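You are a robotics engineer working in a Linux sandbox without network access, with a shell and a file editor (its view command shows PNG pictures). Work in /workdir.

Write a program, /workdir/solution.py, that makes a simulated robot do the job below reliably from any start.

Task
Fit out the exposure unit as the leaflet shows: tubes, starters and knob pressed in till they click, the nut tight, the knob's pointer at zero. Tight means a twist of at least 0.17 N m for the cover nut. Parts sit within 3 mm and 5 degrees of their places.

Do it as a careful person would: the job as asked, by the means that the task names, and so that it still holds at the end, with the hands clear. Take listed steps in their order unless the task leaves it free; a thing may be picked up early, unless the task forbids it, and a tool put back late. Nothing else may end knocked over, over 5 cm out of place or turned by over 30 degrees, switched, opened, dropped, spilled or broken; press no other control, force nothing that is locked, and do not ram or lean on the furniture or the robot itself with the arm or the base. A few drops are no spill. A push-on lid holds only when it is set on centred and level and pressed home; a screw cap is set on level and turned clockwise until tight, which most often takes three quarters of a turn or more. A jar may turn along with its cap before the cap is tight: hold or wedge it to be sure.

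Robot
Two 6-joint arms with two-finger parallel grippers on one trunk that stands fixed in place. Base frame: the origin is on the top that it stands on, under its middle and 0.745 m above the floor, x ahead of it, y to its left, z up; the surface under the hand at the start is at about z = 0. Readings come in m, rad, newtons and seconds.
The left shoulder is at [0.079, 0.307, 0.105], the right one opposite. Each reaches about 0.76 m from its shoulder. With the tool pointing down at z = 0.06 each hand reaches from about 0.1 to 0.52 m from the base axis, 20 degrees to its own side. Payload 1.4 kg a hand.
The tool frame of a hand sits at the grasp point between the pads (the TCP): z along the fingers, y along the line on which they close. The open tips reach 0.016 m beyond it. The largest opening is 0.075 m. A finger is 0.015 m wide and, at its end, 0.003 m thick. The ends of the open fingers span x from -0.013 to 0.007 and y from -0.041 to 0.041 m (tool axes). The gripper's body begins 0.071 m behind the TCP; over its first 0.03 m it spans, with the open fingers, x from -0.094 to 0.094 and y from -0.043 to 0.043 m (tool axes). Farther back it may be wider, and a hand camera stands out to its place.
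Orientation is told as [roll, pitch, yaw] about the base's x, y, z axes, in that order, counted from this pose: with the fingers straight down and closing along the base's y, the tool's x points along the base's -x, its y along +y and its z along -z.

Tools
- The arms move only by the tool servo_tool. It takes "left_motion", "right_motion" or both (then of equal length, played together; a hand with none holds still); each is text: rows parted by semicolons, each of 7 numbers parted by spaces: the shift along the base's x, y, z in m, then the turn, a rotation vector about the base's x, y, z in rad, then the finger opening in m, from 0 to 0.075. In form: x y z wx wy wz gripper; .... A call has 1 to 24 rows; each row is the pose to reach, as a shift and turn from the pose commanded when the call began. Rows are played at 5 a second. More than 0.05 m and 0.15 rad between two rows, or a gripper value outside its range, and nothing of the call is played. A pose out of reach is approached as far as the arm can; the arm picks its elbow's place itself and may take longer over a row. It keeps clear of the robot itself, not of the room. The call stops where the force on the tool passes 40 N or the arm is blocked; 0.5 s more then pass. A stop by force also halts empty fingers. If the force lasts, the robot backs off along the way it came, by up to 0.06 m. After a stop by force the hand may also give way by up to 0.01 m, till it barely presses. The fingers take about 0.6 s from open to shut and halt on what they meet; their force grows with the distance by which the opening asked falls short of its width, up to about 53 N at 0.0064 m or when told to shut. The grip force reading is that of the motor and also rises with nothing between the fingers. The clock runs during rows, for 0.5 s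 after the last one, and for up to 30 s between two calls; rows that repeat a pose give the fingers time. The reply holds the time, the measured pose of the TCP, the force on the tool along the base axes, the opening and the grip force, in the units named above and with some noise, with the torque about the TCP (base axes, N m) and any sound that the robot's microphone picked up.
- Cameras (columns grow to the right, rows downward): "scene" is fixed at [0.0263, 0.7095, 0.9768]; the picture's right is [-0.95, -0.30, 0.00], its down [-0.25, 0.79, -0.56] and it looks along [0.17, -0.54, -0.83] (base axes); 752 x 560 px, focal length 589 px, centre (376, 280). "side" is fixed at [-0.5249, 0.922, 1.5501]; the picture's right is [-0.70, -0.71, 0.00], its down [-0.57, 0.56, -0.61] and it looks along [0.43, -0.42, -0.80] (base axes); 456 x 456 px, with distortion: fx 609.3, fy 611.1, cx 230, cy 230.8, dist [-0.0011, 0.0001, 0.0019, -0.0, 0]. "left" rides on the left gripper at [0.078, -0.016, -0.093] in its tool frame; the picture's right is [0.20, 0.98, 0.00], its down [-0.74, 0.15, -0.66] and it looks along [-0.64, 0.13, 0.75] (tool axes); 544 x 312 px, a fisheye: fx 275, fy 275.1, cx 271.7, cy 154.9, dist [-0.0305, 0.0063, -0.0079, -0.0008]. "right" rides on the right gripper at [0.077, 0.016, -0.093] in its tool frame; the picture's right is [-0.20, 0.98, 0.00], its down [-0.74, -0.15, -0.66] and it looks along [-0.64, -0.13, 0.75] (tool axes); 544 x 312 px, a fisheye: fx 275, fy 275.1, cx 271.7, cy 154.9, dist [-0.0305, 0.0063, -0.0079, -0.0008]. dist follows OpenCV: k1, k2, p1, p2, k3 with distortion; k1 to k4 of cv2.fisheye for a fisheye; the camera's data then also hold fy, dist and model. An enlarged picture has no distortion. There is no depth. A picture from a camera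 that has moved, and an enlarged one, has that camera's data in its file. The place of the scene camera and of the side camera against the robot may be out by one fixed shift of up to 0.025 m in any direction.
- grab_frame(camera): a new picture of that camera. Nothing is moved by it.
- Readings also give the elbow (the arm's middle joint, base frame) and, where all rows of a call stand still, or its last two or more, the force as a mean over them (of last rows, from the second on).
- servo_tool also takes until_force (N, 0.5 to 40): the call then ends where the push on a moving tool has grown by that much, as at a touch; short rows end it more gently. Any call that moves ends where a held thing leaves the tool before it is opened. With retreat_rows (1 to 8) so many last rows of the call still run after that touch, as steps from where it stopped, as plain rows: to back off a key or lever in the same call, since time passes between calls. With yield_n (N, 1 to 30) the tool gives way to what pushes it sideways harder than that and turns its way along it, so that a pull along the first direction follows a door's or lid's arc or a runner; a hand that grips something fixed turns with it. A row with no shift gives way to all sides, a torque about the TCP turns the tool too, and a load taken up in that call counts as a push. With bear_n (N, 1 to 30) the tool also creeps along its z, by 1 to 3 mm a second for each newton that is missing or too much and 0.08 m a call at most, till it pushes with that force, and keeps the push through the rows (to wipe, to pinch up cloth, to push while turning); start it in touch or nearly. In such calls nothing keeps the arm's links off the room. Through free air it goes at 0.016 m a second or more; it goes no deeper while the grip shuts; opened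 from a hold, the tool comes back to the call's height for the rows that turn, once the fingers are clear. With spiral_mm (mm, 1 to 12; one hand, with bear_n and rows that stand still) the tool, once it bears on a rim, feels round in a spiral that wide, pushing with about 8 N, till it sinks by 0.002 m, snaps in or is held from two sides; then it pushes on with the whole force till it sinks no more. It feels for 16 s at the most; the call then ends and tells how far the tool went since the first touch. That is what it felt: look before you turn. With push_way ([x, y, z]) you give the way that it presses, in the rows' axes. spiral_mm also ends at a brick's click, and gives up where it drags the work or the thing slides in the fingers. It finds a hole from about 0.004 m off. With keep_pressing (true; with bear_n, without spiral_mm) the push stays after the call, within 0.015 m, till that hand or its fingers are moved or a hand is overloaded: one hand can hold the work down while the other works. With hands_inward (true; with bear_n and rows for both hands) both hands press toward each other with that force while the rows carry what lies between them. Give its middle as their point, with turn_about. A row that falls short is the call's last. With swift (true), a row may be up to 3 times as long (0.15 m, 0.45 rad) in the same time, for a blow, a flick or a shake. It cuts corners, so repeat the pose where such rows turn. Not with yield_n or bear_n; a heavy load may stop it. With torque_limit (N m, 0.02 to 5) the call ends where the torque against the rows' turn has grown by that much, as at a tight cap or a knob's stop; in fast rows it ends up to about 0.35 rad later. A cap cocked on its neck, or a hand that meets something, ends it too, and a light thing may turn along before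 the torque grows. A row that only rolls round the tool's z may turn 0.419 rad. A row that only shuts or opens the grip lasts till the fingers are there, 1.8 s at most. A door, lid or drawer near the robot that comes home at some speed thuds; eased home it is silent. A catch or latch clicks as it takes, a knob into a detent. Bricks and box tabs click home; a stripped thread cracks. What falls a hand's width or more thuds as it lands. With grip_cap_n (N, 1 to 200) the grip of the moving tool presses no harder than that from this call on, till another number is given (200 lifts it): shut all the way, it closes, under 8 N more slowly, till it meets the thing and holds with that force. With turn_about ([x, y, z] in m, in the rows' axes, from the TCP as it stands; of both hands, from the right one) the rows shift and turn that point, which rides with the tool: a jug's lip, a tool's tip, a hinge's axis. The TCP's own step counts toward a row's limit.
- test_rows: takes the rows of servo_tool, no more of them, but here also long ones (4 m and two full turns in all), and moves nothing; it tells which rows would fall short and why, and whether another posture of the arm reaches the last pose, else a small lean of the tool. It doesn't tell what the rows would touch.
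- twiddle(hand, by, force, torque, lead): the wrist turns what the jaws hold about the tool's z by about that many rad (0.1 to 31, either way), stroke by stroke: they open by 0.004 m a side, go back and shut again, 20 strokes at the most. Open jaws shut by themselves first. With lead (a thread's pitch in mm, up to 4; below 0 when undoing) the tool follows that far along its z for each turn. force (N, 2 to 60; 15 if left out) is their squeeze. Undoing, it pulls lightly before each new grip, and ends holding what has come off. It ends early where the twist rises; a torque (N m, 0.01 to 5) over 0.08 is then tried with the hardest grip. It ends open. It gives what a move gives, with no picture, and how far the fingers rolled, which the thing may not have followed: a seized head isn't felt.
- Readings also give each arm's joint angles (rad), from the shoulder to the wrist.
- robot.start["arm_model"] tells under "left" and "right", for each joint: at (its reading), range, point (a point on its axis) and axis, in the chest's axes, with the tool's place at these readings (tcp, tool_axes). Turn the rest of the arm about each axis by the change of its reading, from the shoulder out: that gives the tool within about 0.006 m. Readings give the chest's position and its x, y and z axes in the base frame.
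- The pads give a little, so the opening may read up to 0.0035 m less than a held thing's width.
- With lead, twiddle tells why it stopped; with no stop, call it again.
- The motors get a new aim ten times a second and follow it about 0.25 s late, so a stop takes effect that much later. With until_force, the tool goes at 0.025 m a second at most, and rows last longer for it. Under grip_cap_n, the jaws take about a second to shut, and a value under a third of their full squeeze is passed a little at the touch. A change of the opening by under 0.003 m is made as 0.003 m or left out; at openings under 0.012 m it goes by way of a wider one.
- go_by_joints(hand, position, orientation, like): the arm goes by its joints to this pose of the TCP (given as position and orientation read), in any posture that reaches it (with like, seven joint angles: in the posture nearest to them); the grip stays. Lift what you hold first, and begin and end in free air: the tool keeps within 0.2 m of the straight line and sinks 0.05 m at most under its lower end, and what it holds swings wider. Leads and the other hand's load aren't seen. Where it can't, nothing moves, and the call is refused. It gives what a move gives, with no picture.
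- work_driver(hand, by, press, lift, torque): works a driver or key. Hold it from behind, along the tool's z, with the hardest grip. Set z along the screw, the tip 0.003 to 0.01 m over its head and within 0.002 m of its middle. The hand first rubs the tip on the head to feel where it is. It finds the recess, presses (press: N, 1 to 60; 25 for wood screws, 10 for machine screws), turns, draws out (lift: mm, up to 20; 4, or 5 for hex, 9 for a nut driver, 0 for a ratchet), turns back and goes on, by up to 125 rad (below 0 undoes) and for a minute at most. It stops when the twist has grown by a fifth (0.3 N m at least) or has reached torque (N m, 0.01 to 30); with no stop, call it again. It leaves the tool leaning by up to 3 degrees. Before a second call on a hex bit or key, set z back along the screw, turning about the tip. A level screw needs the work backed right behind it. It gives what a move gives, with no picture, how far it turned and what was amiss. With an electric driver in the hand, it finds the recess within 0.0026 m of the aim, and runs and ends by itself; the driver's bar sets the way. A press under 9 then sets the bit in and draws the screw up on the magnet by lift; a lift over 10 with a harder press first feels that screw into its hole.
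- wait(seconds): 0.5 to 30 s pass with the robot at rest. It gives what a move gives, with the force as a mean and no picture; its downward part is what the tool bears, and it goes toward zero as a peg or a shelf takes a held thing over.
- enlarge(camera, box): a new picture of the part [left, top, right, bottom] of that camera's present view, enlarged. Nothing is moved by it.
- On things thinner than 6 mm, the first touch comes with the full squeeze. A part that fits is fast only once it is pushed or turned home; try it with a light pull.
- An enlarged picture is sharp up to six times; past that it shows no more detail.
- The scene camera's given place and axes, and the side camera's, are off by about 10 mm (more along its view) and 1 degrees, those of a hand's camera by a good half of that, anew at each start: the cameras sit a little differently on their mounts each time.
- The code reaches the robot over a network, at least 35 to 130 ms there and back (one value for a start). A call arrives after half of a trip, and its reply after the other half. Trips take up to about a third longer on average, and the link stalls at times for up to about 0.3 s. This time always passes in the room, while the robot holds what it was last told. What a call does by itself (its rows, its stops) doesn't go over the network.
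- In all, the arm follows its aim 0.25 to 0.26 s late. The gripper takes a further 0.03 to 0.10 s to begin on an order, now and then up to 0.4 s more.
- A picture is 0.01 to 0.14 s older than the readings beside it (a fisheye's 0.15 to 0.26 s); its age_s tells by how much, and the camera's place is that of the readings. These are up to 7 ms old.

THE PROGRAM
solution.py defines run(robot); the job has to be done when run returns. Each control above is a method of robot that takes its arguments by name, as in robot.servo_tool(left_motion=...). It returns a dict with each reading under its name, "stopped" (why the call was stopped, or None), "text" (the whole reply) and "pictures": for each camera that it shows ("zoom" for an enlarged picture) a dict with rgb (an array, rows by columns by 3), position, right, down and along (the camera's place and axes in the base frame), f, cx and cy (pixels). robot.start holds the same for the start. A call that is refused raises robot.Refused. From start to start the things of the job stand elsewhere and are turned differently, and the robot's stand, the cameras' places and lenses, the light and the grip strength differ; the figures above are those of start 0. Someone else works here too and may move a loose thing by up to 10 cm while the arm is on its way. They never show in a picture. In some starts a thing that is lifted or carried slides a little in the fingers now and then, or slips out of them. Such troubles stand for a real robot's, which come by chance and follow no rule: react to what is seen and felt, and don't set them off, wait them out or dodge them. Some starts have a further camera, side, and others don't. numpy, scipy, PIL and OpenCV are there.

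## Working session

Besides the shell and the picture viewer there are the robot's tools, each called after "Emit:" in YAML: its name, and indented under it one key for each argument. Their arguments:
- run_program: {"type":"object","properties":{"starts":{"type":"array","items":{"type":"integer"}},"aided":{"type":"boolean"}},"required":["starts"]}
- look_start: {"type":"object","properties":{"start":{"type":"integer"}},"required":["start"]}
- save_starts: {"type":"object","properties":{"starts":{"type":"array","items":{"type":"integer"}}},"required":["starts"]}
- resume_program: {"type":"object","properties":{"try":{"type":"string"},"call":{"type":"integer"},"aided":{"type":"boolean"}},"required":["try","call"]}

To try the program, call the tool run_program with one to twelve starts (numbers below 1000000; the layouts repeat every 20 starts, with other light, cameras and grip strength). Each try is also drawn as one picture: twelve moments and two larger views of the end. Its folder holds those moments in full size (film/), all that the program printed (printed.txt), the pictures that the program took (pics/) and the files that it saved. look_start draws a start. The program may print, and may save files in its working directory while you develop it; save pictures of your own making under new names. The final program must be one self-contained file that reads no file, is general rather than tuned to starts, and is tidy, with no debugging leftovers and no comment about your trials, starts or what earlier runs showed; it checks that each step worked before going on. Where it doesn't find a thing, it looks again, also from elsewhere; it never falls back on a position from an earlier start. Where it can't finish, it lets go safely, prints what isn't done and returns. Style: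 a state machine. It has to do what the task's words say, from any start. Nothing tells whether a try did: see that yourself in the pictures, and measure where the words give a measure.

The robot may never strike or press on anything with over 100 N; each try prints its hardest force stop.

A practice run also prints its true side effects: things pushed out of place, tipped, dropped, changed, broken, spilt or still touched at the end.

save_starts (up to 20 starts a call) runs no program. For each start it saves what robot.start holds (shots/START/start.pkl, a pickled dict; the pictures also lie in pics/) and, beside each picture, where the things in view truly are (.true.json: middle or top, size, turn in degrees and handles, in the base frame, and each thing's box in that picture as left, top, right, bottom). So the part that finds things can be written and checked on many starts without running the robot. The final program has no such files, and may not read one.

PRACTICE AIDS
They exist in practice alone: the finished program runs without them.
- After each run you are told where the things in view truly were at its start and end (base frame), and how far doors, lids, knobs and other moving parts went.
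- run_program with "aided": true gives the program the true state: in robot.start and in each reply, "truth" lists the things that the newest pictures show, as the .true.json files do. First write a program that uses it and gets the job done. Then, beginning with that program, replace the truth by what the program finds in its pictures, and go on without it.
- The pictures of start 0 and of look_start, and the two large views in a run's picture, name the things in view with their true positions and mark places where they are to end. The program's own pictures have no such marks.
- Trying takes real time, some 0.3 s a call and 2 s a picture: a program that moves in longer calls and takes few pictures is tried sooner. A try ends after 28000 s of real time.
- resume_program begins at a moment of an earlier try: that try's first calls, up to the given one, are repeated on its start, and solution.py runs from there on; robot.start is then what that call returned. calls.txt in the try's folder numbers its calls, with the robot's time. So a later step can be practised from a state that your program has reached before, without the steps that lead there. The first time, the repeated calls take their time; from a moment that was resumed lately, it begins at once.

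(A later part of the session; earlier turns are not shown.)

```bash
cd /workdir && cat src/b_vision.py
```

```text
# ---------------------------------------------------------------- pictures and model fitting

GROUND, BLUE, WHITE, BLACK, STEEL, GREEN, RED, BRASS, VIOLET, HAND = range(10)
PAINT = np.array([(150, 138, 118), (65, 90, 125), (235, 230, 222), (50, 50, 50), (150, 148, 145), (45, 140, 75),
                  (205, 40, 40), (175, 125, 25), (180, 165, 220), (50, 50, 50)], float)
CHANNELS = np.array([[1 / 3, 1 / 3, 1 / 3], [-1, 0, 1], [-0.6, 1.2, -0.6]])


class View:
    """A picture with its camera. `T` is the camera's pose as far as it is known."""

    def __init__(self, picture, gains=1.0):
        self.rgb = np.minimum(np.asarray(picture["rgb"]) * gains + 0.5, 255).astype(np.uint8)
        self.blown = np.maximum(self.rgb, picture["rgb"])[..., 2] > 250
        axes = np.array([picture["right"], picture["down"], picture["along"]], float).T
        self.T = pose(picture["position"], squared_up(axes))
        self.f = np.array([picture["f"], picture.get("fy", picture["f"])], float)
        self.c = np.array([picture["cx"], picture["cy"]], float) - 0.5
        self.k = np.array(picture["dist"], float) if picture.get("model") == "fisheye" else None
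        self.size = np.array(self.rgb.shape[1::-1])
        self.channels = (self.rgb.astype(np.float32) @ CHANNELS.T).astype(np.float32)
        self.cover, self.slopes = [], {}
        self.open = np.ones(self.rgb.shape[:2], bool)

    def bend(self, angle):
        return angle * (1 + sum(k * angle ** (2 * i + 2) for i, k in enumerate(self.k)))

    def project(self, P):
        X = (P - self.T[:3, 3]) @ self.T[:3, :3]
        if self.k is None:
            return X[..., :2] / np.maximum(X[..., 2:], 1e-4) * self.f + self.c
        r = norm(X[..., :2], axis=-1, keepdims=True) + 1e-12
        return X[..., :2] / r * self.bend(np.minimum(np.arctan2(r, X[..., 2:]), 1.4)) * self.f + self.c

    def rays(self, uv):
        m = (np.asarray(uv, float) - self.c) / self.f
        if self.k is not None:
            r = norm(m, axis=-1, keepdims=True) + 1e-12
            angles = np.linspace(0, 1.4, 200)
            m = m / r * np.tan(np.interp(r, self.bend(angles), angles))
        return unit(np.concatenate([m, np.ones_like(m[..., :1])], -1)) @ self.T[:3, :3].T

    def on_level(self, uv, z):
        """Where the rays through these pixels meet the level plane at height z."""
        d = self.rays(uv)
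        return self.T[:3, 3] + d * ((z - self.T[2, 3]) / np.minimum(d[..., 2:], -1e-3))

    def inside(self, uv, margin=3):
        ok = np.all((uv >= margin) & (uv <= self.size - 1 - margin), axis=-1)
        if self.k is not None:
            ok &= norm((uv - self.c) / self.f, axis=-1) < 0.98
        return ok

    def pixels(self, uv):
        """The rows and columns of the pixels nearest to uv."""
        u, v = np.moveaxis(np.clip(np.rint(uv), 0, self.size - 1).astype(int), -1, 0)
        return v, u

    def lattice(self, step):
        return np.mgrid[0:self.size[1]:step, 0:self.size[0]:step].transpose(1, 2, 0)[..., ::-1].astype(float)

    def levelled(self, cell):
        """The same picture as a camera at this place would take it looking straight down, a pixel for each cell."""
        half = int(1.4 * self.T[2, 3] / cell)
        top = View({"rgb": np.zeros((2 * half, 2 * half, 3), np.uint8), "position": self.T[:3, 3], "right": -EY,
                    "down": -EX, "along": -EZ, "f": self.T[2, 3] / cell, "cx": half, "cy": half})
        uv = self.project(top.on_level(top.lattice(1), 0)).astype(np.float32)
        top.channels = cv2.remap(cv2.GaussianBlur(self.channels, (0, 0), 0.8), uv, None, cv2.INTER_LINEAR)
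        top.open = self.inside(uv, 6) & self.open[self.pixels(uv)]
        return top

    def blank_out(self, bodies):
        """Marks the pixels that show these bodies or the hand as of no use."""
        uv = self.lattice(3)
        free = np.isinf(cast([*bodies, *self.cover], self.T[:3, 3], self.rays(uv).reshape(-1, 3))[0])
        free = ndimage.binary_erosion(free.reshape(uv.shape[:2]) & self.inside(uv, 0), border_value=1)
        self.open = np.kron(free, np.ones((3, 3), bool))[:self.size[1], :self.size[0]]

    def painted(self):
        """For each paint, which pixels could have it."""
        r, g, b = np.log(cv2.GaussianBlur(self.rgb, (0, 0), 0.7) + 8.0).transpose(2, 0, 1)
        red, blue, light = r - g, b - g, np.exp(g - np.percentile(g, 85))
        grey = (np.abs(red + 0.02) < 0.08) & (np.abs(blue - 0.025) < 0.11)
        soft = cv2.GaussianBlur(self.rgb.astype(np.float32), (0, 0), 0.9)
        lead = soft[..., 1:2] - soft + 128
        greener = np.minimum(lead - cv2.medianBlur(np.clip(lead, 0, 255).astype(np.uint8), 25), lead - 126)[..., ::2].min(2) > 5
        return {BLUE: (red < -0.08) & (blue > 0.1), WHITE: (red > -0.2) & (red < 0.4) & (np.abs(blue) < 0.17),
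                BLACK: grey & (light < 0.75), STEEL: grey | (light > 1.3), GREEN: (red < -0.25) & (blue < -0.08) | greener,
                RED: red > 0.5, VIOLET: (blue > 0.1) & (red > 0.14 - blue) & (red > -0.08) | self.blown,
                BRASS: (blue < -0.3 - red) & (red > -0.05) & (red < 0.45)}

    def pixel_size(self, p):
        return norm(p - self.T[:3, 3], axis=-1) / self.f[0]

    def slope(self, blur):
        """Colour gradients (rows, columns, direction, channel), scaled to read as the height of a step."""
        if blur not in self.slopes:
            soft = cv2.GaussianBlur(self.channels, (0, 0), blur)
            both = [cv2.Sobel(soft, cv2.CV_32F, dx, 1 - dx, ksize=1) for dx in (1, 0)]
            self.slopes = {blur: np.stack(both, 2) * (1.25 * blur)}
        return self.slopes[blur]


def box(x0, x1, y0, y1, z0, z1, paint):
    return wedge(z0, (x0, x1, y0, y1), z1, (x0, x1, y0, y1), paint)


def wedge(z0, section0, z1, section1, paint):
    """The block between two level rectangles (x0, x1, y0, y1): its eight corners and its paint."""
    levels = sorted([(z0, section0), (z1, section1)])
    return [(x, y, z) for z, s in levels for x in sorted(s[:2]) for y in sorted(s[2:])], paint


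class Shape:
    """A rigid model made of blocks and of rounds along z (x, y, radius, bore, z0, z1, paint)."""

    FACES = np.array([(0, 1, 2), (4, 6, 5), (0, 4, 1), (2, 3, 6), (0, 2, 4), (1, 5, 3)])
    EDGES = np.array([(a, a | bit) for a in range(8) for bit in (1, 2, 4) if not a & bit])

    def __init__(self, blocks=(), rounds=()):
        self.corners = np.array([corners for corners, _ in blocks], float).reshape(-1, 8, 3)
        self.paints = np.array([paint for _, paint in blocks], int)
        self.rounds = np.array(rounds, float).reshape(-1, 7)
        a, b, c = (self.corners[:, self.FACES[:, k]] for k in range(3))
        self.normals = unit(np.cross(b - a, c - a))
        self.offsets = (self.normals * a).sum(2)
        self.points = self.edges(np.zeros(3), lambda at: np.full(len(at), 0.004))[0]
        self.lo, self.hi = self.points.min(0), self.points.max(0)
        ring = spins(12)[:, :3, 0]
        self.pieces = [*self.corners, *[np.vstack([(x, y, z) + r * ring for z in zs]) for x, y, r, _, *zs, _ in self.rounds]]

    def contains(self, P, margin):
        """Which of the points lie in the shape grown by the margin."""
        x, y, r, _, z0, z1, _ = self.rounds.T
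        in_block = (np.einsum("...i,kfi->...kf", P, self.normals) < self.offsets + margin).all(-1).any(-1)
        X, Y, Z = np.moveaxis(P[..., None], -2, 0)
        return in_block | ((np.hypot(X - x, Y - y) < r + margin) & (Z > z0 - margin) & (Z < z1 + margin)).any(-1)

    @staticmethod
    def passing(eye, d, centres, radii):
        """The pairs of a ray and a ball that it passes through."""
        to = centres - eye
        return np.nonzero((to ** 2).sum(1) - (d @ to.T) ** 2 < radii ** 2)

    def block_hits(self, eye, d):
        centres = self.corners.mean(1)
        ray, k = self.passing(eye, d, centres, norm(self.corners - centres[:, None], axis=2).max(1))
        rate = np.einsum("pfi,pi->pf", self.normals[k], d[ray])
        t = (self.offsets - self.normals @ eye)[k] / np.where(rate == 0, 1e-12, rate)
        enter = np.where(rate < 0, t, -np.inf)
        hit = enter.max(1) <= np.where(rate < 0, np.inf, t).min(1)
        ray, k, enter = ray[hit], k[hit], enter[hit]
        yield ray, enter.max(1), self.paints[k], self.normals[k, enter.argmax(1)]

    def round_hits(self, eye, d):
        x, y, r, _, z0, z1, _ = self.rounds.T
        ray, k = self.passing(eye, d, np.c_[x, y, (z0 + z1) / 2], np.hypot(r, (z1 - z0) / 2))
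        x, y, r, bore, z0, z1, paint = self.rounds[k].T
        flat, rise, e = d[ray] * (1, 1, 0), d[ray, 2] + 1e-12, np.c_[eye[0] - x, eye[1] - y, 0 * x]
        a, b = (flat ** 2).sum(1) + 1e-12, (flat * e).sum(1)
        for radius, side in ((r, 1), (bore, -1)):
            root = b * b - a * ((e * e).sum(1) - radius ** 2)
            t = (-b - side * np.sqrt(np.abs(root))) / a
            hit = (root > 0) & (eye[2] + t * rise > z0) & (eye[2] + t * rise < z1)
            yield ray[hit], t[hit], paint[hit], side * unit(e + t[:, None] * flat)[hit]
        t = (np.where(rise < 0, z1, z0) - eye[2]) / rise
        off = norm(e + t[:, None] * flat, axis=1)
        hit = (off < r) & (off >= bore)
        yield ray[hit], t[hit], paint[hit], -np.sign(rise[hit])[:, None] * EZ

    def hits(self, eye, d):
        """All that the rays d from eye meet: the ray's number, depth, paint and surface normal."""
        if len(self.corners):
            yield from self.block_hits(eye, d)
        if len(self.rounds):
            yield from self.round_hits(eye, d)

    def edges(self, eye, step):
        """Points and directions on all that may show as an edge from eye; step(points) gives their spacing."""
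        lines, P, D = [self.corners[:, self.EDGES].reshape(-1, 2, 3)], [], []
        for x, y, r, bore, z0, z1, _ in self.rounds:
            for radius, z in itertools.product((r, bore)[:1 + (bore > 0)], (z0, z1)):
                count = np.clip(2 * np.pi * radius / step(np.array([[x, y, z]]))[0], 8, 48)
                a = np.linspace(0, 2 * np.pi, int(count), endpoint=False)
                P.append(np.c_[x + radius * np.cos(a), y + radius * np.sin(a), np.full(len(a), z)])
                D.append(np.c_[-np.sin(a), np.cos(a), 0 * a])
            e = eye[:2] - (x, y)
            for side in (-1, 1):
                a = np.arctan2(e[1], e[0]) + side * np.arccos(r / max(norm(e), r))
                lines.append([[(x + r * np.cos(a), y + r * np.sin(a), z) for z in (z0, z1)]])
        start, end = np.concatenate(lines).transpose(1, 0, 2)
        counts = np.minimum(np.rint(norm(end - start, axis=1) / step((start + end) / 2)), 90).astype(int)
        line = np.repeat(np.arange(len(counts)), counts)
        share = (np.arange(len(line)) - (counts.cumsum() - counts)[line] + 0.5) / counts[line]
        P.append(start[line] + share[:, None] * (end - start)[line])
        D.append(unit(end - start)[line])
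        return np.vstack(P), np.vstack(D)


def cast(bodies, eye, d):
    """Depth, paint and surface normal of what the rays d from eye meet first among the (shape, pose) pairs."""
    depth, paint, normal = np.full(len(d), np.inf), np.zeros(len(d), int), np.tile(EZ, (len(d), 1))
    for shape, T in bodies:
        for ray, t, colour, n in shape.hits(apply(inv(T), eye), d @ T[:3, :3]):
            nearer = np.flatnonzero((t > 0) & (t < depth[ray]))
            k = nearer[np.argsort(-t[nearer])]
            depth[ray[k]], paint[ray[k]], normal[ray[k]] = t[k], colour[k], n[k] @ T[:3, :3].T
    return depth, paint, normal


class Outline:
    """The edge points of a shape that a view shows, with the change of colour to expect across each."""

    def __init__(self, view, shape, T, others=(), spacing=7, clip=True):
        eye = view.T[:3, 3]
        P, D = shape.edges(apply(inv(T), eye), lambda at: spacing * view.pixel_size(apply(T, at)))
        W = apply(T, P)
        uv = view.project(W)
        along = (view.project(W + 1e-4 * D @ T[:3, :3].T) - uv) / 1e-4
        reach = norm(W - eye, axis=1)
        keep = ((W - eye) @ view.T[:3, 2] > 0.02) & (norm(along, axis=1) * reach > 0.25 * view.f[0])
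        self.total = int(keep.sum())
        if clip:
            keep &= view.inside(uv)
        P, uv, reach, n = P[keep], uv[keep], reach[keep], unit(along[keep]) @ [[0, 1], [-1, 0]]
        bodies = [(shape, T), *others, *view.cover]
        pixel, rays = reach / view.f[0], [view.rays(uv + s * n) for s in (-0.3, 0.3)]
        (ta, pa, na), (tb, pb, nb) = (cast(bodies, eye, d) for d in rays)
        behind = (np.minimum([ta, tb], 9) - reach) / pixel
        touch = (np.abs(behind * (np.array(rays) * [na, nb]).sum(2)) < 1) & (np.abs(behind) < 25)
        seen = touch.any(0) & (touch | (behind > -2.5)).all(0) & (pa != HAND) & (pb != HAND)
        keep = seen & ((pa != pb) | ((na * nb).sum(1) < 0.6) | (~touch & (behind > 10)).any(0))
        _, first = np.unique(np.round(P * 5000), axis=0, return_index=True)
        keep &= np.isin(np.arange(len(P)), first)
        self.view, self.P, self.n = view, P[keep], n[keep]
        pa, pb, na, nb = pa[keep], pb[keep], na[keep], nb[keep]
        a, b = (PAINT[p] * (0.55 + 0.45 * np.maximum(m[:, 2:], 0)) @ CHANNELS.T for p, m in ((pa, na), (pb, nb)))
        change = b - a
        vague = ((pa == GROUND) | (pb == GROUND)) & (pa != BLACK) & (pb != BLACK)
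        change[vague, 0] *= 0.25
        shiny = (pa == STEEL) | (pb == STEEL) | vague & ((pa == WHITE) | (pb == WHITE))
        self.signed = (norm(change, axis=1) > 28) & ~shiny & ((pa != pb) | (pa == WHITE))
        self.change = unit(change)
        self.weight = np.where(self.signed, 1.0, 0.6)

    def response(self, step):
        """How much the colour steps (points, ..., channel) look like each point's edge, from 0 to 1."""
        extra = (slice(None),) + (None,) * (step.ndim - 2)
        size = np.where(self.signed[extra], np.maximum((step * self.change[extra]).sum(-1), 0), norm(step, axis=-1))
        return size ** 2 / (size ** 2 + np.where(self.signed, 22.0, 14.0)[extra] ** 2), size

    def score(self, T, shifts, blur):
        """The mean response with the shape at T moved by each of the shifts."""
        uv = self.view.project(apply(T, self.P)[:, None] + shifts[None])
        pixels = self.view.pixels(uv)
        slope = self.view.slope(blur)[pixels]
        step = slope[:, :, 0] * self.n[:, :1, None] + slope[:, :, 1] * self.n[:, 1:, None]
        good = np.where(self.view.inside(uv) & self.view.open[pixels], self.response(step)[0], 0.25)
        return self.weight @ good / max(self.weight.sum(), 8)

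    def candidates(self, T, width):
        """Edges found across each point within `width` pixels: their offsets and strengths."""
        uv = self.view.project(apply(T, self.P))
        s = np.arange(-width - 2.0, width + 2.1, 0.5)
        across = uv[:, None] + s[None, :, None] * self.n[:, None]
        tangent = (self.n @ [[0, -1], [1, 0]])[:, None]
        colour = sum(cv2.remap(self.view.channels, (across + t * tangent).astype(np.float32), None, cv2.INTER_LINEAR,
                               borderMode=cv2.BORDER_REPLICATE) for t in (-2, -1, 0, 1, 2)) / 5
        good, size = self.response(ndimage.gaussian_filter1d(colour, 1.6, axis=1, order=1) * 6.0)
        left, middle, right = size[:, :-2], size[:, 1:-1], size[:, 2:]
        peak = (middle > left) & (middle >= right)
        offset = s[1:-1] + 0.25 * (left - right) / np.where(peak, left - 2 * middle + right, -1e9)
        return offset, np.where(peak, good[:, 1:-1], 0)

    def jacobian(self, T):
        W = apply(T, self.P)
        uv = self.view.project(W)
        push = np.stack([((self.view.project(W + 1e-5 * e) - uv) * self.n).sum(1) / 1e-5 for e in np.eye(3)], 1)
        return np.c_[push, np.cross(W - T[:3, 3], push)]


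class Fit:
    """A shape's pose refined on the edges in some views, from a guess T with covariance `prior`."""

    def __init__(self, views, shape, T, prior, others=(), widths=(12, 6, 3, 1.5, 1), spacing=7, centre=None):
        belief = np.linalg.inv(prior + 1e-12 * np.eye(6))
        centre = T if centre is None else centre
        self.T, self.cov, self.support, self.points = T, prior, 0.0, 0
        for width in widths:
            outlines = [o for o in (Outline(v, shape, self.T, others, spacing) for v in views) if len(o.P)]
            if not outlines:
                self.support, self.points = 0.0, 0
                return
            found = [o.candidates(self.T, int(np.ceil(2.5 * width))) for o in outlines]
            offset, strength = (np.vstack(part) for part in zip(*found))
            J = np.vstack([o.jacobian(self.T) for o in outlines])
            weight = np.concatenate([o.weight for o in outlines])
            drift, step = gap(self.T, centre), np.zeros(6)
            for sigma in width * np.array([1, 1, 0.8, 0.8, 0.6, 0.6]):
                near = strength * np.exp(-0.5 * ((offset - (J @ step)[:, None]) / sigma) ** 2)
                sure = near.sum(1)
                target = (near * offset).sum(1) / (sure + 1e-9)
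                w = weight * sure / (sure + 0.25) / (sigma + 0.5) ** 2 * min(1.0, 80 / len(J))
                H = J.T @ (J * w[:, None]) + belief
                step = np.linalg.solve(H, J.T @ (w * target) - belief @ drift)
            self.T, self.cov = moved(self.T, step[:3], step[3:]), np.linalg.inv(H)
            close = strength * np.exp(-0.5 * ((offset - (J @ step)[:, None]) / 1.5) ** 2)
            self.support, self.points = float(weight @ close.max(1) / weight.sum()), len(J)


def search(view, shape, poses, shifts, blur, others=(), keep=1, spacing=10):
    """The best few of all poses combined with all shifts, each with its score."""
    found = []
    for T in poses:
        outline = Outline(view, shape, T, others, spacing, clip=False)
        if len(outline.P):
            scores = np.concatenate([outline.score(T, part, blur) for part in np.array_split(shifts, 1 + len(shifts) // 800)])
            found.append((scores.max(), moved(T, shifts[scores.argmax()])))
    return sorted(found, key=lambda entry: -entry[0])[:keep]


def grid(reach, step, a=EX, b=EY):
    """Shifts that fill a disc in the plane of a and b."""
    ticks = np.arange(-np.ceil(reach / step), np.ceil(reach / step) + 1) * step
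    return np.array([u * a + v * b for u in ticks for v in ticks if np.hypot(u, v) <= reach + step / 2])


def locate(view, shape, T, cov, others=(), tries=14):
    """The best fit of a shape that is expected at T with covariance cov; it searches first if the doubt is wide."""
    P = apply(T, shape.points)
    shown = P[view.inside(view.project(P))]
    middle = (shown if len(shown) else P).mean(0)
    pixel, arm = view.pixel_size(middle), lever(middle - T[:3, 3])[:3]
    across = view.T[:3, :2].T @ arm
    doubt = np.sqrt(np.linalg.eigvalsh(across @ cov @ across.T).max()) / pixel
    if doubt < 6:
        return Fit([view], shape, T, cov, others, widths=(max(doubt, 3), 3, 1.5, 1))
    steps = np.random.default_rng(1).multivariate_normal(np.zeros(6), cov, tries) * (np.arange(tries) > 0)[:, None]
    steps -= steps @ across.T @ np.linalg.solve(across @ cov @ across.T, across @ cov)
    blur = float(np.clip(np.rint(doubt / 8), 2, 6))
    shifts = grid(2.8 * doubt * pixel, 1.5 * blur * pixel, *view.T[:3, :2].T)
    found = search(view, shape, [moved(T, step[:3], step[3:]) for step in steps], shifts, blur, others, keep=3)
    fits = [Fit([view], shape, start, cov, others, widths=(8, 5, 3, 1.5, 1), centre=T) for _, start in found or [(0, T)]]
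    return max(fits, key=lambda fit: fit.support)


def likeness(view, shape, T, others):
    """How far the picture has the shape's paints where the shape should show, and how much of it is in sight."""
    eye, uv = view.T[:3, 3], view.project(apply(T, shape.points))
    uv = np.stack(np.meshgrid(*np.linspace(uv.min(0), uv.max(0), 48).T), -1).reshape(-1, 2)
    rays = view.rays(uv)
    depth, paint, _ = cast([(shape, T)], eye, rays)
    shown = (depth < cast([*others, *view.cover], eye, rays)[0] + 0.002) & view.inside(uv) & np.isfinite(depth)
    masks, counts = view.painted(), np.bincount(paint[shown], minlength=HAND)
    counts[STEEL] *= counts[STEEL] == counts.sum()
    shares = [masks[p][view.pixels(uv[shown & (paint == p)])].mean() for p in masks if counts[p]]
    weights = [np.sqrt(counts[p]) for p in masks if counts[p]]
    return np.average(shares, weights=weights) if shares else 0.0, shown.sum() / max(np.isfinite(depth).sum(), 1)
```

```bash
cd /workdir && cat src/c_models.py src/d_linkage.py
```

```text
# ---------------------------------------------------------------- the kit and the hand
# The world frame is the unit's: its origin is the unit's middle on the board's top, x points away from the robot.

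TABLE = -0.009
FLOOR, RIM, LEDGE = 0.006, 0.055, 0.047
LAMP_BAY, TIMER_BAY = 0.041, -0.122
HOLDERS, SOCKETS = (-0.067, -0.029, 0.029, 0.067), (-0.069, -0.024, 0.024, 0.069)
SIDES = [*[box(s * 0.096, s * 0.1, -0.165, 0.165, 0, RIM, BLUE) for s in (-1, 1)],
         *[box(-0.1, 0.1, s * 0.161, s * 0.165, 0, RIM, BLUE) for s in (-1, 1)], box(-0.096, 0.096, -0.083, -0.079, FLOOR, RIM, BLUE)]


def unit_shape():
    blocks = [*SIDES, box(-0.1, 0.1, -0.165, 0.165, 0, FLOOR, BLUE),
              box(-0.096, 0.096, -0.079, -0.074, FLOOR, LEDGE, BLUE), box(-0.096, 0.096, 0.156, 0.161, FLOOR, LEDGE, BLUE)]
    for s in (-1, 1):
        blocks.append(box(s * 0.089, s * 0.096, -0.161, -0.083, FLOOR, LEDGE, BLUE))
        mouth, end, back = LAMP_BAY + s * np.array([0.094, 0.1073, 0.112])
        for x in HOLDERS:
            blocks += [box(x - 0.012, x + 0.012, mouth, back, FLOOR, 0.0194, WHITE),
                       box(x - 0.012, x + 0.012, end, back, FLOOR, 0.0318, WHITE)]
            blocks += [box(x + k * 0.0085, x + k * 0.012, mouth, back, FLOOR, 0.0318, WHITE) for k in (-1, 1)]
    rounds = [(0, TIMER_BAY, 0.003, 0, FLOOR, 0.066, STEEL)]
    for x in SOCKETS:
        rounds += [(x, TIMER_BAY, 0.0145, 0.0111, FLOOR, 0.016, WHITE), (x, TIMER_BAY, 0.0111, 0, FLOOR, 0.008, WHITE)]
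    return Shape(blocks, rounds)


UNIT = unit_shape()
SHELL = Shape([*SIDES, box(-0.096, 0.096, -0.161, 0.161, 0, LEDGE, HAND)])  # what shows of the unit whatever is in it

TIP, FRONT = 0.016, 0.006
FINGER = [(0, 0.0113, 0, 0.0029), (0.0243, 0.0325, 0.0004, 0.0066), (0.044, 0.0498, 0.0016, 0.013),
          (0.058, 0.07, 0.002, 0.019), (0.066, 0.098, 0.0025, 0.0235), (0.085, 0.098, 0.0025, 0.024)]
MOUNT = pose((0.0773, -0.016, -0.093), rot((-0.5995, -0.488, 1.3037)))


def hand_shape(opening, shown=0, slack=0.0):
    """The hand in the tool frame, grown by `slack`; the `shown` pieces nearest to the tips count as a model to fit.

    FINGER lists a finger's sections: height over the tip, width, inner face and outer face."""
    blocks = [box(-0.092, 0.012, -0.052, 0.052, -0.095, -0.066, HAND)]
    for side in (-1, 1):
        cuts = [(TIP - h + slack, (FRONT - width - slack, FRONT + h / 60 + slack, side * (opening / 2 + inner - slack),
                                   side * (opening / 2 + outer + slack))) for h, width, inner, outer in FINGER]
        blocks += [wedge(*a, *b, BLACK if k < shown else HAND) for k, (a, b) in enumerate(zip(cuts, cuts[1:]))]
    return Shape(blocks)


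def hand_points(opening):
    """Points on the underside of the hand in the tool frame: those of the fingers, and those of the body."""
    h = np.r_[np.arange(0, 0.03, 0.003), np.arange(0.03, 0.07, 0.005)]
    width, inner, outer = (np.interp(h, *np.array(FINGER)[:, [0, k]].T) for k in (1, 2, 3))
    lines = [(0, inner), (1, inner), (0, outer), (0.5, outer), (1, outer)]
    fingers = [np.c_[FRONT - back * width, side * (opening / 2 + y), TIP - h] for back, y in lines for side in (-1, 1)]
    rail = itertools.product((-0.092, -0.06, -0.025, 0.012), np.linspace(-0.052, 0.052, 9), [-0.068])
    camera = itertools.product((0.066, 0.08), (-0.03, -0.015, 0, 0.015, 0.03), [-0.076])
    behind = itertools.product([0.094], (-0.03, -0.015, 0, 0.015, 0.03), [-0.092])
    return np.vstack(fingers), np.array([*rail, *camera, *behind, (0.03, 0, -0.1), (0.05, 0, -0.095)])


def grips(points, closing, approach, tilts, depth):
    """Tool poses that pinch at the points, with the tips `depth` past them, tilted about the closing direction."""
    poses = []
    for point, y, tilt in itertools.product(points, (np.array(closing), -np.array(closing)), tilts):
        z = rot(y * tilt * DEG) @ approach
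        poses.append(pose(point + z * (depth - TIP), np.c_[np.cross(y, z), y, z]))
    return np.array(poses)


class Kind:
    """A kind of part: its model, where it can be gripped, and where and how it goes into the unit.

    turns: the motions that leave the part as it is. mark: the paint by which a small part is spotted.
    Heights over the seat: from `lift` it comes straight down, at `entry` it first meets the unit, under `home` it is
    in, and at `drop` it is let go. guides: the rims that it has to pass (height, direction, dip, leeway).
    A part without guides is a round fit: a peg, or else it has a bore that goes over a pin."""

    def __init__(self, name, shape, grips, turns, seats, lift, entry, home, drop=0.0, guides=(), peg=False, clicks=False,
                 lean=35, weight=0.2, mark=None):
        self.name, self.shape, self.turns, self.seats = name, shape, turns, seats
        self.lift, self.entry, self.home, self.drop = lift, entry, home, drop
        self.guides, self.peg, self.clicks, self.lean = guides, peg, clicks, lean * DEG
        self.weight, self.mark, self.round = weight, mark, len(turns) > 2
        self.radius = norm(shape.points, axis=1).max()
        self.cloud = shape.points[np.unique(np.round(shape.points / min(self.radius / 4, 0.008)), axis=0, return_index=True)[1]]
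        if weight > 1:
            underside = np.mgrid[shape.lo[0]:shape.hi[0]:0.018, shape.lo[1]:shape.hi[1]:0.018, shape.lo[2]:0:1]
            self.cloud = np.vstack([self.cloud, underside.reshape(3, -1).T])
        free = [(G, width) for width, poses in grips for G in poses
                if not shape.contains(apply(G, np.vstack(hand_points(width + 0.004))), 0.0005).any()]
        self.grips, self.widths = (np.array(column) for column in zip(*free))

    def nearest(self, T, other):
        """Of the poses that look just like T, the one nearest to the other."""
        T = min(T @ self.turns, key=lambda turned: norm(turned[:3, 2 * self.round:3] - other[:3, 2 * self.round:3]))
        return pose(T[:3, 3], turn_onto(other[:3, 2], T[:3, 2]) @ other[:3, :3]) if self.round else T

    def lies_in(self, T, seat):
        """Whether a part at T has entered the seat, though it may not be home."""
        off = gap(T, self.nearest(seat, T))
        return norm(off[:2]) < 0.005 and -0.008 < off[2] < self.home + 0.002 and norm(off[3:5]) < 8 * DEG

    def tidy(self, T):
        """The pose of a round part with its x axis upward, so that its grips come out level."""
        if not self.round or abs(T[2, 2]) > 0.999:
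            return T
        y = unit(np.cross(T[:3, 2], EZ))
        return pose(T[:3, 3], np.c_[np.cross(y, T[:3, 2]), y, T[:3, 2]])

    def resting(self, R, x, y, level):
        """The pose with this attitude in which the part just touches the level."""
        return pose((x, y, level - (self.shape.points @ R[2]).min()), R)


TILTS, STEEP = np.arange(-40, 41, 8), np.r_[-np.arange(46, 181, 7), np.arange(46, 181, 7)]
ALONG_Y, LYING = np.c_[EZ, EX, EY], np.c_[EZ, -EY, EX]


def round_grips(height):
    return np.vstack([grips([EZ * height], EY, -EZ, TILTS, 0.007), grips([EZ * height], EY, -EZ, STEEP, 0.005)])


REFLECTOR = Kind(
    "reflector",
    Shape([box(-0.0945, 0.0945, -0.0925, 0.0925, -0.012, -0.011, STEEL), box(-0.0018, 0.0018, -0.0925, 0.0925, -0.011, 0.0115, STEEL),
           *[box(s * 0.093, s * 0.0945, -0.0925, 0.0925, -0.011, -0.0003, STEEL) for s in (-1, 1)]]),
    [(0.006, grips([(0, y, 0.003) for y in (-0.04, -0.02, 0, 0.02, 0.04)], EX, -EZ, TILTS, 0.009))], spins(2),
    [pose((0, LAMP_BAY, FLOOR + 0.012))], lift=0.07, entry=RIM - FLOOR, home=0.006, weight=1.8,
    guides=[(0.049, EX, 0.0065, 0.003), (0.026, EY, 0.0055, 0.003)])
TUBE = Kind(
    "tube",
    Shape(rounds=[(0, 0, 0.00785, 0, -0.098, 0.098, VIOLET), (0, 0, 0.00785, 0, -0.106, -0.098, STEEL), (0, 0, 0.00785, 0, 0.098, 0.106, STEEL)]),
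    [(0.015, grips([EZ * z for z in (-0.048, 0, 0.048)], EY, -EX, TILTS, 0.007))],
    np.array([pose(R=rot(EX * flip) @ rot(EZ * roll)) for flip in (0, np.pi) for roll in (0, -0.15, 0.15)]),
    [pose((x, LAMP_BAY, 0.0277), ALONG_Y) for x in HOLDERS], lift=0.04, entry=0.012, home=0.005, clicks=True,
    guides=[(0.012, EY, 0.0045, 0.005)])
STARTER = Kind(
    "starter",
    Shape(rounds=[(0, 0, 0.01065, 0, -0.017, 0.0027, WHITE), (0, 0, 0.01065, 0, 0.0027, 0.0096, GREEN), (0, 0, 0.01065, 0, 0.0096, 0.017, WHITE)]),
    [(0.021, round_grips(0.01)), (0.035, grips([EZ * 0], EZ, -EX, TILTS, 0.004))], spins(24),
    [pose((x, TIMER_BAY, 0.0255)) for x in SOCKETS], lift=0.045, entry=0.008, home=0.0045, peg=True, clicks=True, mark=GREEN)
COVER = Kind(
    "timer cover",
    Shape([box(-0.095, 0.095, -0.038, 0.038, -0.013, -0.005, BLACK), box(0.03, 0.08, -0.0043, 0.0043, -0.005, 0.013, BLACK)],
          [(-0.056, 0, 0.0027, 0, -0.005, 0.005, STEEL), (0, 0, 0.0033, 0, -0.005, -0.0049, STEEL)]),
    [(0.0095, grips([(x, 0, 0.005) for x in (0.038, 0.05)], EY, -EZ, TILTS, 0.007))], spins(1),
    [pose((0, TIMER_BAY, LEDGE + 0.013))], lift=0.035, entry=0.019, home=0.004, weight=1.2)
NUT = Kind(
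    "nut",
    Shape(rounds=[(0, 0, 0.0118, 0.0033, -0.003, 0.008, BRASS), (0, 0, 0.0075, 0.0033, -0.008, -0.003, BRASS)]),
    [(0.0232, round_grips(0.003)), (0.0164, grips([EZ * 0], EZ, -EX, TILTS, 0.004))], spins(24),
    [pose((0, TIMER_BAY, RIM + 0.008))], lift=0.025, entry=0.011, home=0.008, drop=0.004, lean=25, mark=BRASS)
POINTER, KNOB_BODY = box(0.002, 0.0135, -0.0014, 0.0014, 0.0087, 0.009, WHITE), (0, 0, 0.0148, 0, -0.009, 0.0087, RED)
KNOB = Kind(
    "knob", Shape([POINTER], [KNOB_BODY]),
    [(0.03, combine(spins(24), grips([EZ * 0.002], EY, -EZ, TILTS, 0.006)[:len(TILTS)]))], spins(1),
    [pose((-0.056, TIMER_BAY, RIM + 0.009))], lift=0.025, entry=0.01, home=0.006, clicks=True, mark=RED)
PANE = Kind(
    "pane",
    Shape([box(s * 0.083, s * 0.095, -0.119, 0.119, -0.009, 0.0087, BLACK) for s in (-1, 1)]
          + [box(-0.083, 0.083, s * 0.107, s * 0.119, -0.009, 0.0087, BLACK) for s in (-1, 1)]),
    [(0.012, combine(spins(2), grips([(*middle + along * np.cross(across, EZ)[:2], 0.003 + abs(tilt) * 7e-5)], across, -EZ, [tilt], 0.006)))
     for middle, across in (((0.089, 0), EX), ((0, 0.113), EY)) for along in (-0.03, 0, 0.03) for tilt in TILTS],
    spins(2), [pose((0, LAMP_BAY, LEDGE + 0.009))], lift=0.03, entry=0.008, home=0.0055, drop=0.004, lean=41, weight=2.0,
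    guides=[(0.008, EX + EY, 0.003, 0.003)])
KINDS = (REFLECTOR, TUBE, STARTER, COVER, NUT, KNOB, PANE)

BOARD_EDGES = (-0.195, 0.375, -0.47, 0.47)
BOARD = Shape([box(*BOARD_EDGES, TABLE, 0, GROUND)])
LEAFLET = Shape([box(0.17 + h / 2, 0.37, -0.215, 0.215, 0, h + 0.055, HAND) for h in (0, 0.055, 0.11, 0.165, 0.22)])
WALLS = Shape([box(0.39, 0.5, -0.9, 1, 0, 1, HAND), box(-0.7, 0.5, -0.9, -0.68, 0, 1, HAND)])
TUBE_REST = Shape([box(-0.18, -0.04, y0, y1, 0, top, BLACK) for y0, y1, top in ((0.255, 0.395, 0.004), (0.255, 0.265, 0.018), (0.385, 0.395, 0.018))])
CRADLE = 0.0113
STAND = Shape([box(0.02, 0.1, y - 0.1, y + 0.1, 0, 0.022, HAND) for y in (-0.3, 0.3)],
              [(0, 0, 0.065, 0, 0, 0.3, HAND), *[(0.06, y, 0.055, 0, 0, 0.16, HAND) for y in (-0.3, 0.3)]])
# ---------------------------------------------------------------- arm geometry

class Linkage:
    """Closed-form kinematics of an arm, for one set of joint angles or for many at once.

    The right arm is the mirror image of the left one. Poses are in the robot's base frame."""

    REACH, UPPER, FORE, WRIST, TOOL = 0.02, 0.264, np.array([-0.06, 0.245]), 0.074, np.array([0.044, 0, 0.1662])

    def __init__(self, model, chest, side):
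        self.mirror = np.outer([1, side, 1, 1], [1, side, 1, 1])
        self.foot = (np.array([*model["point"][0][:2], model["point"][1][2]]) + chest) * (1, side, 1)
        self.low, self.high = np.array(model["range"])[[0, 1, 3, 4, 5, 6]].T
        self.side = side

    def frames(self, q):
        """For a left arm: a point on each joint's axis, those axes, and the tool's pose."""
        yaw, shoulder, elbow, wrist, swing, roll = np.moveaxis(np.asarray(q, float)[..., None], -2, 0)
        out = np.cos(yaw) * EX - np.sin(yaw) * EY
        across = np.cross(EZ, out)

        def pitched(angle):
            return np.cos(angle) * out - np.sin(angle) * EZ, np.sin(angle) * out + np.cos(angle) * EZ

        fore, hand = pitched(shoulder + elbow), pitched(shoulder + elbow + wrist)
        p2 = self.foot + self.REACH * out
        p3 = p2 + self.UPPER * pitched(shoulder)[1]
        p4 = p3 + self.FORE[0] * fore[0] + self.FORE[1] * fore[1]
        p5 = p4 + self.WRIST * hand[1]
        z = np.sin(swing) * hand[1] - np.cos(swing) * across
        x = np.cos(roll) * hand[0] - np.sin(roll) * np.cross(z, hand[0])
        T = np.zeros(z.shape[:-1] + (4, 4))
        T[..., :3, :] = np.stack([x, np.cross(z, x), z, p5 + self.TOOL[0] * x + self.TOOL[2] * z], -1)
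        T[..., 3, 3] = 1
        points = np.stack([self.foot + 0 * out, p2, p3, p4, p5, p5], -2)
        return points, np.stack([0 * out - EZ, across, across, across, -hand[0], -z], -2), T

    def forward(self, q):
        return self.frames(q)[2] * self.mirror

    def joints(self, q):
        """The places of the joints and their axes."""
        points, axes, _ = self.frames(q)
        return points * (1, self.side, 1), axes * (self.side, 1, self.side)

    def inverse(self, T):
        """The joint angles for tool poses T; not a number where a pose is out of reach."""
        T = T * self.mirror
        x, z = T[..., :3, 0], T[..., :3, 2]
        w = T[..., :3, 3] - self.TOOL[0] * x - self.TOOL[2] * z - self.foot
        out = unit(w * (1, 1, 0))
        across = np.cross(EZ, out)
        swing = np.arccos(np.clip(-(z * across).sum(-1), -1, 1))
        pitch = np.arctan2(-(z * out).sum(-1), -z[..., 2]) + np.pi
        rest = np.cos(pitch)[..., None] * out - np.sin(pitch)[..., None] * EZ
        roll = np.arctan2(-(x * np.cross(z, rest)).sum(-1), (x * rest).sum(-1))
        r = (w * out).sum(-1) - self.REACH - self.WRIST * np.sin(pitch)
        h = w[..., 2] - self.WRIST * np.cos(pitch)
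        fore = norm(self.FORE)
        cosine = (r * r + h * h - self.UPPER ** 2 - fore ** 2) / (2 * self.UPPER * fore)
        bend = np.arccos(np.where(np.abs(cosine) < 1, cosine, np.nan))
        shoulder = np.arctan2(r, h) - np.arctan2(fore * np.sin(bend), self.UPPER + fore * np.cos(bend))
        elbow = bend - np.arctan2(*self.FORE)
        return np.stack([np.arctan2(-out[..., 1], out[..., 0]), shoulder, elbow, pitch - shoulder - elbow, swing, roll], -1)

    def room(self, q):
        """How far the joint angles are from their limits and from the stretched elbow."""
        low = np.maximum(self.low, (-2.0, -1.3, 0.55, -1.5, 0.5, -3))
        return np.nan_to_num(np.minimum(q - low, self.high - q).min(-1), nan=-9.0)

    def weight_torques(self, q, force, point, own):
        """The torque about each joint from a share of the arm's own weight and from a vertical force at a point of the tool."""
        points, axes, T = self.frames(q)
        p2, p3, p4, p5 = (points[..., k, :] for k in (1, 2, 3, 4))
        masses = [(1, 1.0, (p2 + p3) / 2), (2, 0.9, (p3 + p4) / 2), (2, 0.45, p4), (3, 0.4, p5), (5, 0.9, p5 + 0.05 * T[..., :3, 2])]
        loads = [(last, -9.8 * kg * own * EZ, at) for last, kg, at in masses] + [(5, force, T[..., :3, :3] @ point + T[..., :3, 3])]
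        return sum((axes * np.cross(at[..., None, :] - points, f)).sum(-1) * (np.arange(6) <= last) for last, f, at in loads)
```

```bash
cd /workdir && cat src/e_arm.py
```

```text
# ---------------------------------------------------------------- the arms

WIDE = 0.075


class Trouble(Exception):
    """A step did not go as it should."""


class Arm:
    """An arm with its hand camera. It learns from pictures where the tool truly is, and works round the friction.

    A link's true angle is its reading, plus an offset, a sag under weight, a give under the motor's push and a
    local rest. A Kalman filter estimates these along with the arm's foot and the camera's mount."""

    FRICTION = np.array([(0.0072, 0.004, 0.004, 0.013, 0.0125, 0.013), (0, 0.00227, 0.0024, 0.0039, 0.02, 0)])
    PLAY = np.array([0.011, 0.04, 0.026, 0.022, 0.022, 0.02])
    RIPPLE = np.array([0.0012, 0.0025, 0.0025, 0.002, 0.0018, 0.002])
    STIFFNESS = np.array([80, 80, 80, 10, 10, 10])
    LOCAL = np.array([0.001, 0.001, 0.001, 0.0025, 0.002, 0.004])

    def __init__(self, robot, name, heard):
        self.robot, self.name, self.side, self.heard = robot, name, 1 if name == "left" else -1, heard
        self.linkage = Linkage(robot.start["arm_model"][name], np.array(robot.start["chest position"]), self.side)
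        self.base, self.mount = pose(), self.linkage.mirror * MOUNT @ np.diag([self.side, self.side, 1, 1])
        self.terms = np.array([np.zeros(6), (0, 0.001, 0.001, 0.013, 0.018, 0), (0.45, 0, 0, 0.12, 0.25, 0.05), np.zeros(6)])
        doubt = [np.full(6, 0.035), (0, 0.001, 0.002, 0.01, 0.01, 0), (0.12, 0.03, 0.03, 0.1, 0.1, 0.1), self.LOCAL,
                 (0.02, 0.02, 0.006, 0.012, 0.012, 0.03), (0.0045, 0.0045, 0.0045, 0.01, 0.01, 0.01)]
        self.cov = np.diag(np.concatenate(doubt) ** 2)
        self.lens = View(robot.start["pictures"][name])
        self.read(robot.start)
        self.aim, self.opening, self.squeeze = self.q.copy(), WIDE, 200
        self.held = self.grip = self.taken = None
        self.load, self.brace = np.zeros(6), np.zeros(6)
        self.parked = self.linkage.inverse(pose((0.24, 0.3 * self.side, 0.17), rot(-0.3 * EY) @ DOWN))
        self.parked[0] = -0.8 if name == "left" else 0
        self.gains = self.white_balance()

    # where the tool is

    def read(self, reply):
        R = Rotation.from_euler("xyz", reply[self.name + "_orientation"]).as_matrix() @ DOWN
        self.q = self.linkage.inverse(pose(reply[self.name + "_position"], R))
        self.width = reply[self.name + "_grip_width"]
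        self.force, self.twist = np.array(reply[self.name + "_wrist_force"]), reply[self.name + "_wrist_torque"][2]

    def torques(self, q, own=1.0):
        return self.linkage.weight_torques(q, *self.load.reshape(2, 3), own)

    def band(self, q):
        """How far each motor trails its aim for friction, which grows with the load."""
        return self.FRICTION[0] + self.FRICTION[1] * np.abs(self.torques(q))

    def factors(self, q, lag):
        return np.ones(6), self.torques(q), -np.clip(lag, -self.PLAY, self.PLAY), np.ones(6)

    def bias(self, q, lag=0.0):
        return sum(term * factor for term, factor in zip(self.terms, self.factors(q, lag)))

    @property
    def links(self):
        return self.q + self.bias(self.q, self.aim - self.q)

    def tool_at(self, links):
        return self.base @ self.linkage.forward(links)

    def links_for(self, T):
        return self.linkage.inverse(inv(self.base) @ T)

    def room(self, links):
        return self.linkage.room(links - self.bias(links))

    @property
    def tool(self):
        return self.tool_at(self.links)

    def jacobian(self, point):
        places, axes = self.linkage.joints(self.links)
        axes = axes @ self.base[:3, :3].T
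        return np.c_[np.cross(axes, point - apply(self.base, places)), axes].T

    # looking

    def white_balance(self):
        """The colour gains that make the fingers look grey."""
        self.lens.T = self.tool @ self.mount
        uv = self.lens.lattice(3).reshape(-1, 2)
        depth = cast([(hand_shape(self.width), self.tool)], self.lens.T[:3, 3], self.lens.rays(uv))[0]
        colours = self.lens.rgb[self.lens.pixels(uv[np.isfinite(depth)])]
        grey = colours[colours.sum(1) <= np.percentile(colours.sum(1), 70)].mean(0) + 1
        return grey.mean() / grey

    def photo(self, points=None):
        """A picture from the hand's camera: the whole view, or enlarged about some points."""
        self.lens.T = self.tool @ self.mount
        if points is None:
            reply = self.robot.grab_frame(camera=self.name)
        else:
            uv = np.clip(self.lens.project(points), 0, self.lens.size)
            size = int(np.clip(np.ptp(uv, axis=0).max() + 30, 130, self.lens.size[1]))
            corner = np.clip((uv.min(0) + uv.max(0) - size) / 2, 0, self.lens.size - size).astype(int)
            box = [int(value) for value in (*corner, *(corner + size))]
            reply = self.robot.enlarge(camera=self.name, box=box)
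        self.listen(reply)
        view = View(reply["pictures"][self.name if points is None else "zoom"], self.gains)
        view.T, view.cover = self.lens.T, [(hand_shape(self.width, slack=0.001), self.tool)]
        return view

    def influence(self, point, carried):
        """How the filter's errors move the place at which something seems to be."""
        J, R = self.jacobian(point), np.kron(np.eye(2), self.tool[:3, :3])
        arm = [J * factor for factor in self.factors(self.q, self.aim - self.q)] + [lever(point - self.base[:3, 3])]
        return -np.c_[np.hstack(arm) * (not carried), lever(point - (self.tool @ self.mount)[:3, 3]) @ R]

    def doubt(self, T, cov, carried=False):
        """The covariance of the pose at which a thing will show, if its own is cov."""
        G = self.influence(T[:3, 3], carried)
        return cov + G @ self.cov @ G.T + 1e-12 * np.eye(6)

    def learn(self, view, T, cov, fit, carried=False):
        """Shares what a fit found out between the filter and the thing expected at T; gives the thing's pose."""
        S, tool = self.doubt(T, cov, carried), self.tool
        gain = self.cov @ self.influence(T[:3, 3], carried).T @ inv(S)
        step, own = gain @ gap(fit.T, T), cov @ inv(S) @ gap(fit.T, T)
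        self.cov = self.cov - gain @ (S - fit.cov) @ gain.T
        self.terms = self.terms + step[:24].reshape(4, 6)
        self.base, self.mount = moved(self.base, step[24:27], step[27:30]), moved(self.mount, step[30:33], step[33:])
        T, seen = moved(T, own[:3], own[3:]), inv(view.T) @ fit.T
        if carried:
            T = self.tool @ self.mount @ seen
        else:
            self.base = T @ inv(self.tool @ self.mount @ seen) @ self.base
        view.T = self.tool @ self.mount
        view.cover = [(shape, self.tool @ inv(tool) @ at) for shape, at in view.cover]
        return T

    def allow_for_drift(self, shift=0.001):
        """Widens the doubt about the unit's place, as it may slide when it is touched."""
        about = lever(self.base[:3, 3])
        self.cov[24:30, 24:30] += about @ spread((shift, shift, 0), (0, 0, 400 * shift)) @ about.T

    # moving

    def listen(self, reply):
        self.heard += re.findall(r"snap|click|pop|thud|crack", reply["text"].partition("heard:")[2].partition("\n")[0])

    def call(self, control, **arguments):
        before, reply = self.q, getattr(self.robot, control)(**arguments)
        self.read(reply)
        self.listen(reply)
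        keep = np.ones(36)
        keep[18:24] = np.exp(-np.abs(self.q - before).sum() / 0.6)
        self.terms[3] *= keep[18]
        self.cov *= np.outer(keep, keep)
        self.cov[18:24, 18:24] += np.diag((1 - keep[18] ** 2) * self.LOCAL ** 2)
        return reply

    def bracing(self, aims):
        return -self.torques(aims, own=0.037) / self.STIFFNESS

    def play(self, aims, rest=2, **options):
        """Commands these joint angles row by row, braced against the load; raises Trouble if the robot stops."""
        fade = np.r_[np.linspace(1, 0, len(aims) + 1)[1:], np.zeros(rest)]
        aims = np.array([*aims, *[aims[-1]] * rest])
        braces = self.bracing(aims) + fade[:, None] * (self.brace - self.bracing(self.aim))
        for part in np.split(np.arange(len(aims)), range(24, len(aims), 24)):
            start = self.linkage.forward(self.aim + self.brace)
            rows = [(*gap(T, start), self.opening) for T in self.linkage.forward(aims[part] + braces[part])]
            text = "; ".join(" ".join(f"{value:.5f}" for value in row) for row in rows)
            reply = self.call("servo_tool", **{self.name + "_motion": text}, **options)
            self.aim, self.brace = aims[part[-1]].copy(), braces[part[-1]]
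            if reply["stopped"]:
                self.aim, self.brace = self.q.copy(), np.zeros(6)
                raise Trouble(f"the {self.name} arm was stopped: {reply['stopped']}")
        return reply

    def bear(self, push=0.0):
        """Sets the load that the next rows brace against: the held part's weight, less a downward push (N) on it."""
        weight, point = (self.held.kind.weight, self.grip[:3, 3]) if self.held else (0.0, TIP * EZ)
        self.load = np.r_[(push - weight) * EZ, point * (1, self.side, 1)]

    def push(self, force):
        """Bears straight down with this force (N), on something that keeps the tool where it is."""
        before, flex = self.load[2], self.bias(self.q)
        self.bear(force)
        rows = 2 + int(abs(self.load[2] - before) / 3.5)
        return self.play(np.linspace(self.aim, self.aim + flex - self.bias(self.q), rows)[1:])

    def relax(self):
        """Takes all strain out of the joints."""
        self.play(self.paced([self.aim, self.q], 0.1))

    def paced(self, path, speed):
        """The joint path cut into rows that move the tool at about this speed (m/s)."""
        path = np.array(path)
        fine = np.concatenate([np.linspace(a, b, 12)[1:] for a, b in zip(path, path[1:])])
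        T = self.linkage.forward(np.vstack([path[:1], fine]))
        turns = Rotation.from_matrix(T[1:, :3, :3] @ np.swapaxes(T[:-1, :3, :3], 1, 2)).magnitude()
        effort = np.r_[0, np.cumsum(np.maximum(norm(np.diff(T[:, :3, 3], axis=0), axis=1), turns / 3)) + 1e-9]
        count = int(np.ceil(effort[-1] / (speed / 5)))
        steps = np.r_[0.5, np.ones(count - 1), 0.5, 0.25] if count > 1 else np.ones(1)
        marks = steps.cumsum() / steps.sum() * effort[-1]
        return np.stack([np.interp(marks, effort, column) for column in np.vstack([path[:1], fine]).T], 1)

    def follow(self, rows, free=True, start=None):
        """Takes the links from where they are, or were last sent, through these angles, leading each joint by its friction."""
        at, aim, aims = self.links if start is None else start, self.aim.copy(), []
        way, run = np.where(np.abs(self.aim - self.q) > 0.6 * self.band(self.q), np.sign(self.aim - self.q), 0), np.zeros(6)
        for links in rows:
            go = np.abs(links - at) > 0.0012
            turn = go & (np.sign(links - at) != way)
            way = np.where(go, np.sign(links - at), way)
            lag = way * self.band(links)
            led = links - self.bias(links, lag) + lag
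            run = np.where(turn, 0, run) + go * np.abs(links - at)
            onward = aim + (links - at) - (self.bias(links) - self.bias(at))
            aim = np.where(turn | (go & (run > 0.05)), led, np.where(go, onward, aim))
            at = np.where(go, links, at)
            aims.append(aim)
        reply = self.play(self.paced([self.aim, *aims], 0.2) if self.jumps(aims) else aims, rest=3)
        self.aim += 0.3 * free * (run > 0.025) * np.clip(self.q + lag - self.aim, -0.008, 0.008)
        return reply

    def go(self, links, speed=0.17):
        return self.follow(self.paced([self.links, links], speed))

    def jumps(self, aims):
        T = self.linkage.forward(np.array([self.aim, *aims]))
        steps = np.array([gap(b, a) for a, b in zip(T, T[1:])])
        return max(norm(steps[:, :3], axis=1).max() / 0.047, norm(steps[:, 3:], axis=1).max() / 0.14) > 1

    def line(self, T):
        """The joint path on which the tool goes straight to T."""
        now = self.tool
        step = gap(T, now)
        path = self.links_for(np.array([moved(now, k * step[:3], k * step[3:]) for k in np.linspace(0, 1, 5)[1:]]))
        if self.room(path).min() < min(0, self.room(self.links) - 0.01):
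            raise Trouble(f"the {self.name} arm cannot reach there")
        return path

    def slide(self, T, speed=0.06):
        """Takes the tool straight to T; raises Trouble if something keeps it from sinking or from rising."""
        way = np.sign(T[2, 3] - self.tool[2, 3])
        self.follow(self.paced([self.links, *self.line(T)], speed))
        if way * (T[2, 3] - self.tool[2, 3]) > 0.009:
            raise Trouble(f"something holds the {self.name} hand back")

    def grope(self, poses):
        """Goes slowly through poses that may lie a little inside what the held part touches."""
        path = [self.links, *self.links_for(np.array(poses))]
        if self.room(np.array(path[1:])).min() < -0.02:
            raise Trouble(f"the {self.name} arm cannot reach there")
        return self.follow(np.vstack([np.vstack([self.paced([a, b], 0.018), b]) for a, b in zip(path, path[1:])]), free=False)

    def home_in(self, T, point, tolerance):
        """Nudges single joints until the tool is at T, within tolerances taken at the point."""
        choices, pressed = np.array(list(itertools.product((False, True), repeat=6))), 0.0
        for _ in range(4):
            error = lever(point - T[:3, 3]) @ gap(T, self.tool) / tolerance
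            pressed -= error[2] * tolerance[2]
            if max(norm(error[:2]), abs(error[2]), norm(error[3:5]), abs(error[5])) < 1:
                return
            if pressed > 0.014:
                raise Trouble(f"something is under the {self.name} hand")
            J, lag, band = self.jacobian(point) / tolerance[:, None], self.aim - self.q, self.band(self.q)
            steps = np.linalg.pinv(J * choices[:, None], 1e-6) @ error
            turning = steps * lag < 0.6 * band * np.abs(steps)
            scatter = choices * self.RIPPLE * np.where(turning, 1.0, 0.6)
            cost = ((steps @ J.T - error) ** 2).sum(1) + scatter ** 2 @ (J ** 2).sum(0)
            best = 1 + cost[1:].argmin()
            way = np.sign(steps[best])
            led = steps[best] + (0.85 * way * band - lag) * (1 + self.terms[2]) * turning[best]
            self.play(self.paced([self.aim, self.aim + led * choices[best]], 0.1))

    def set_fingers(self, opening, squeeze=200):
        cap = {} if squeeze == self.squeeze else {"grip_cap_n": squeeze}
        self.opening, self.squeeze = opening, squeeze
        return self.play([self.aim], rest=2, **cap)
```

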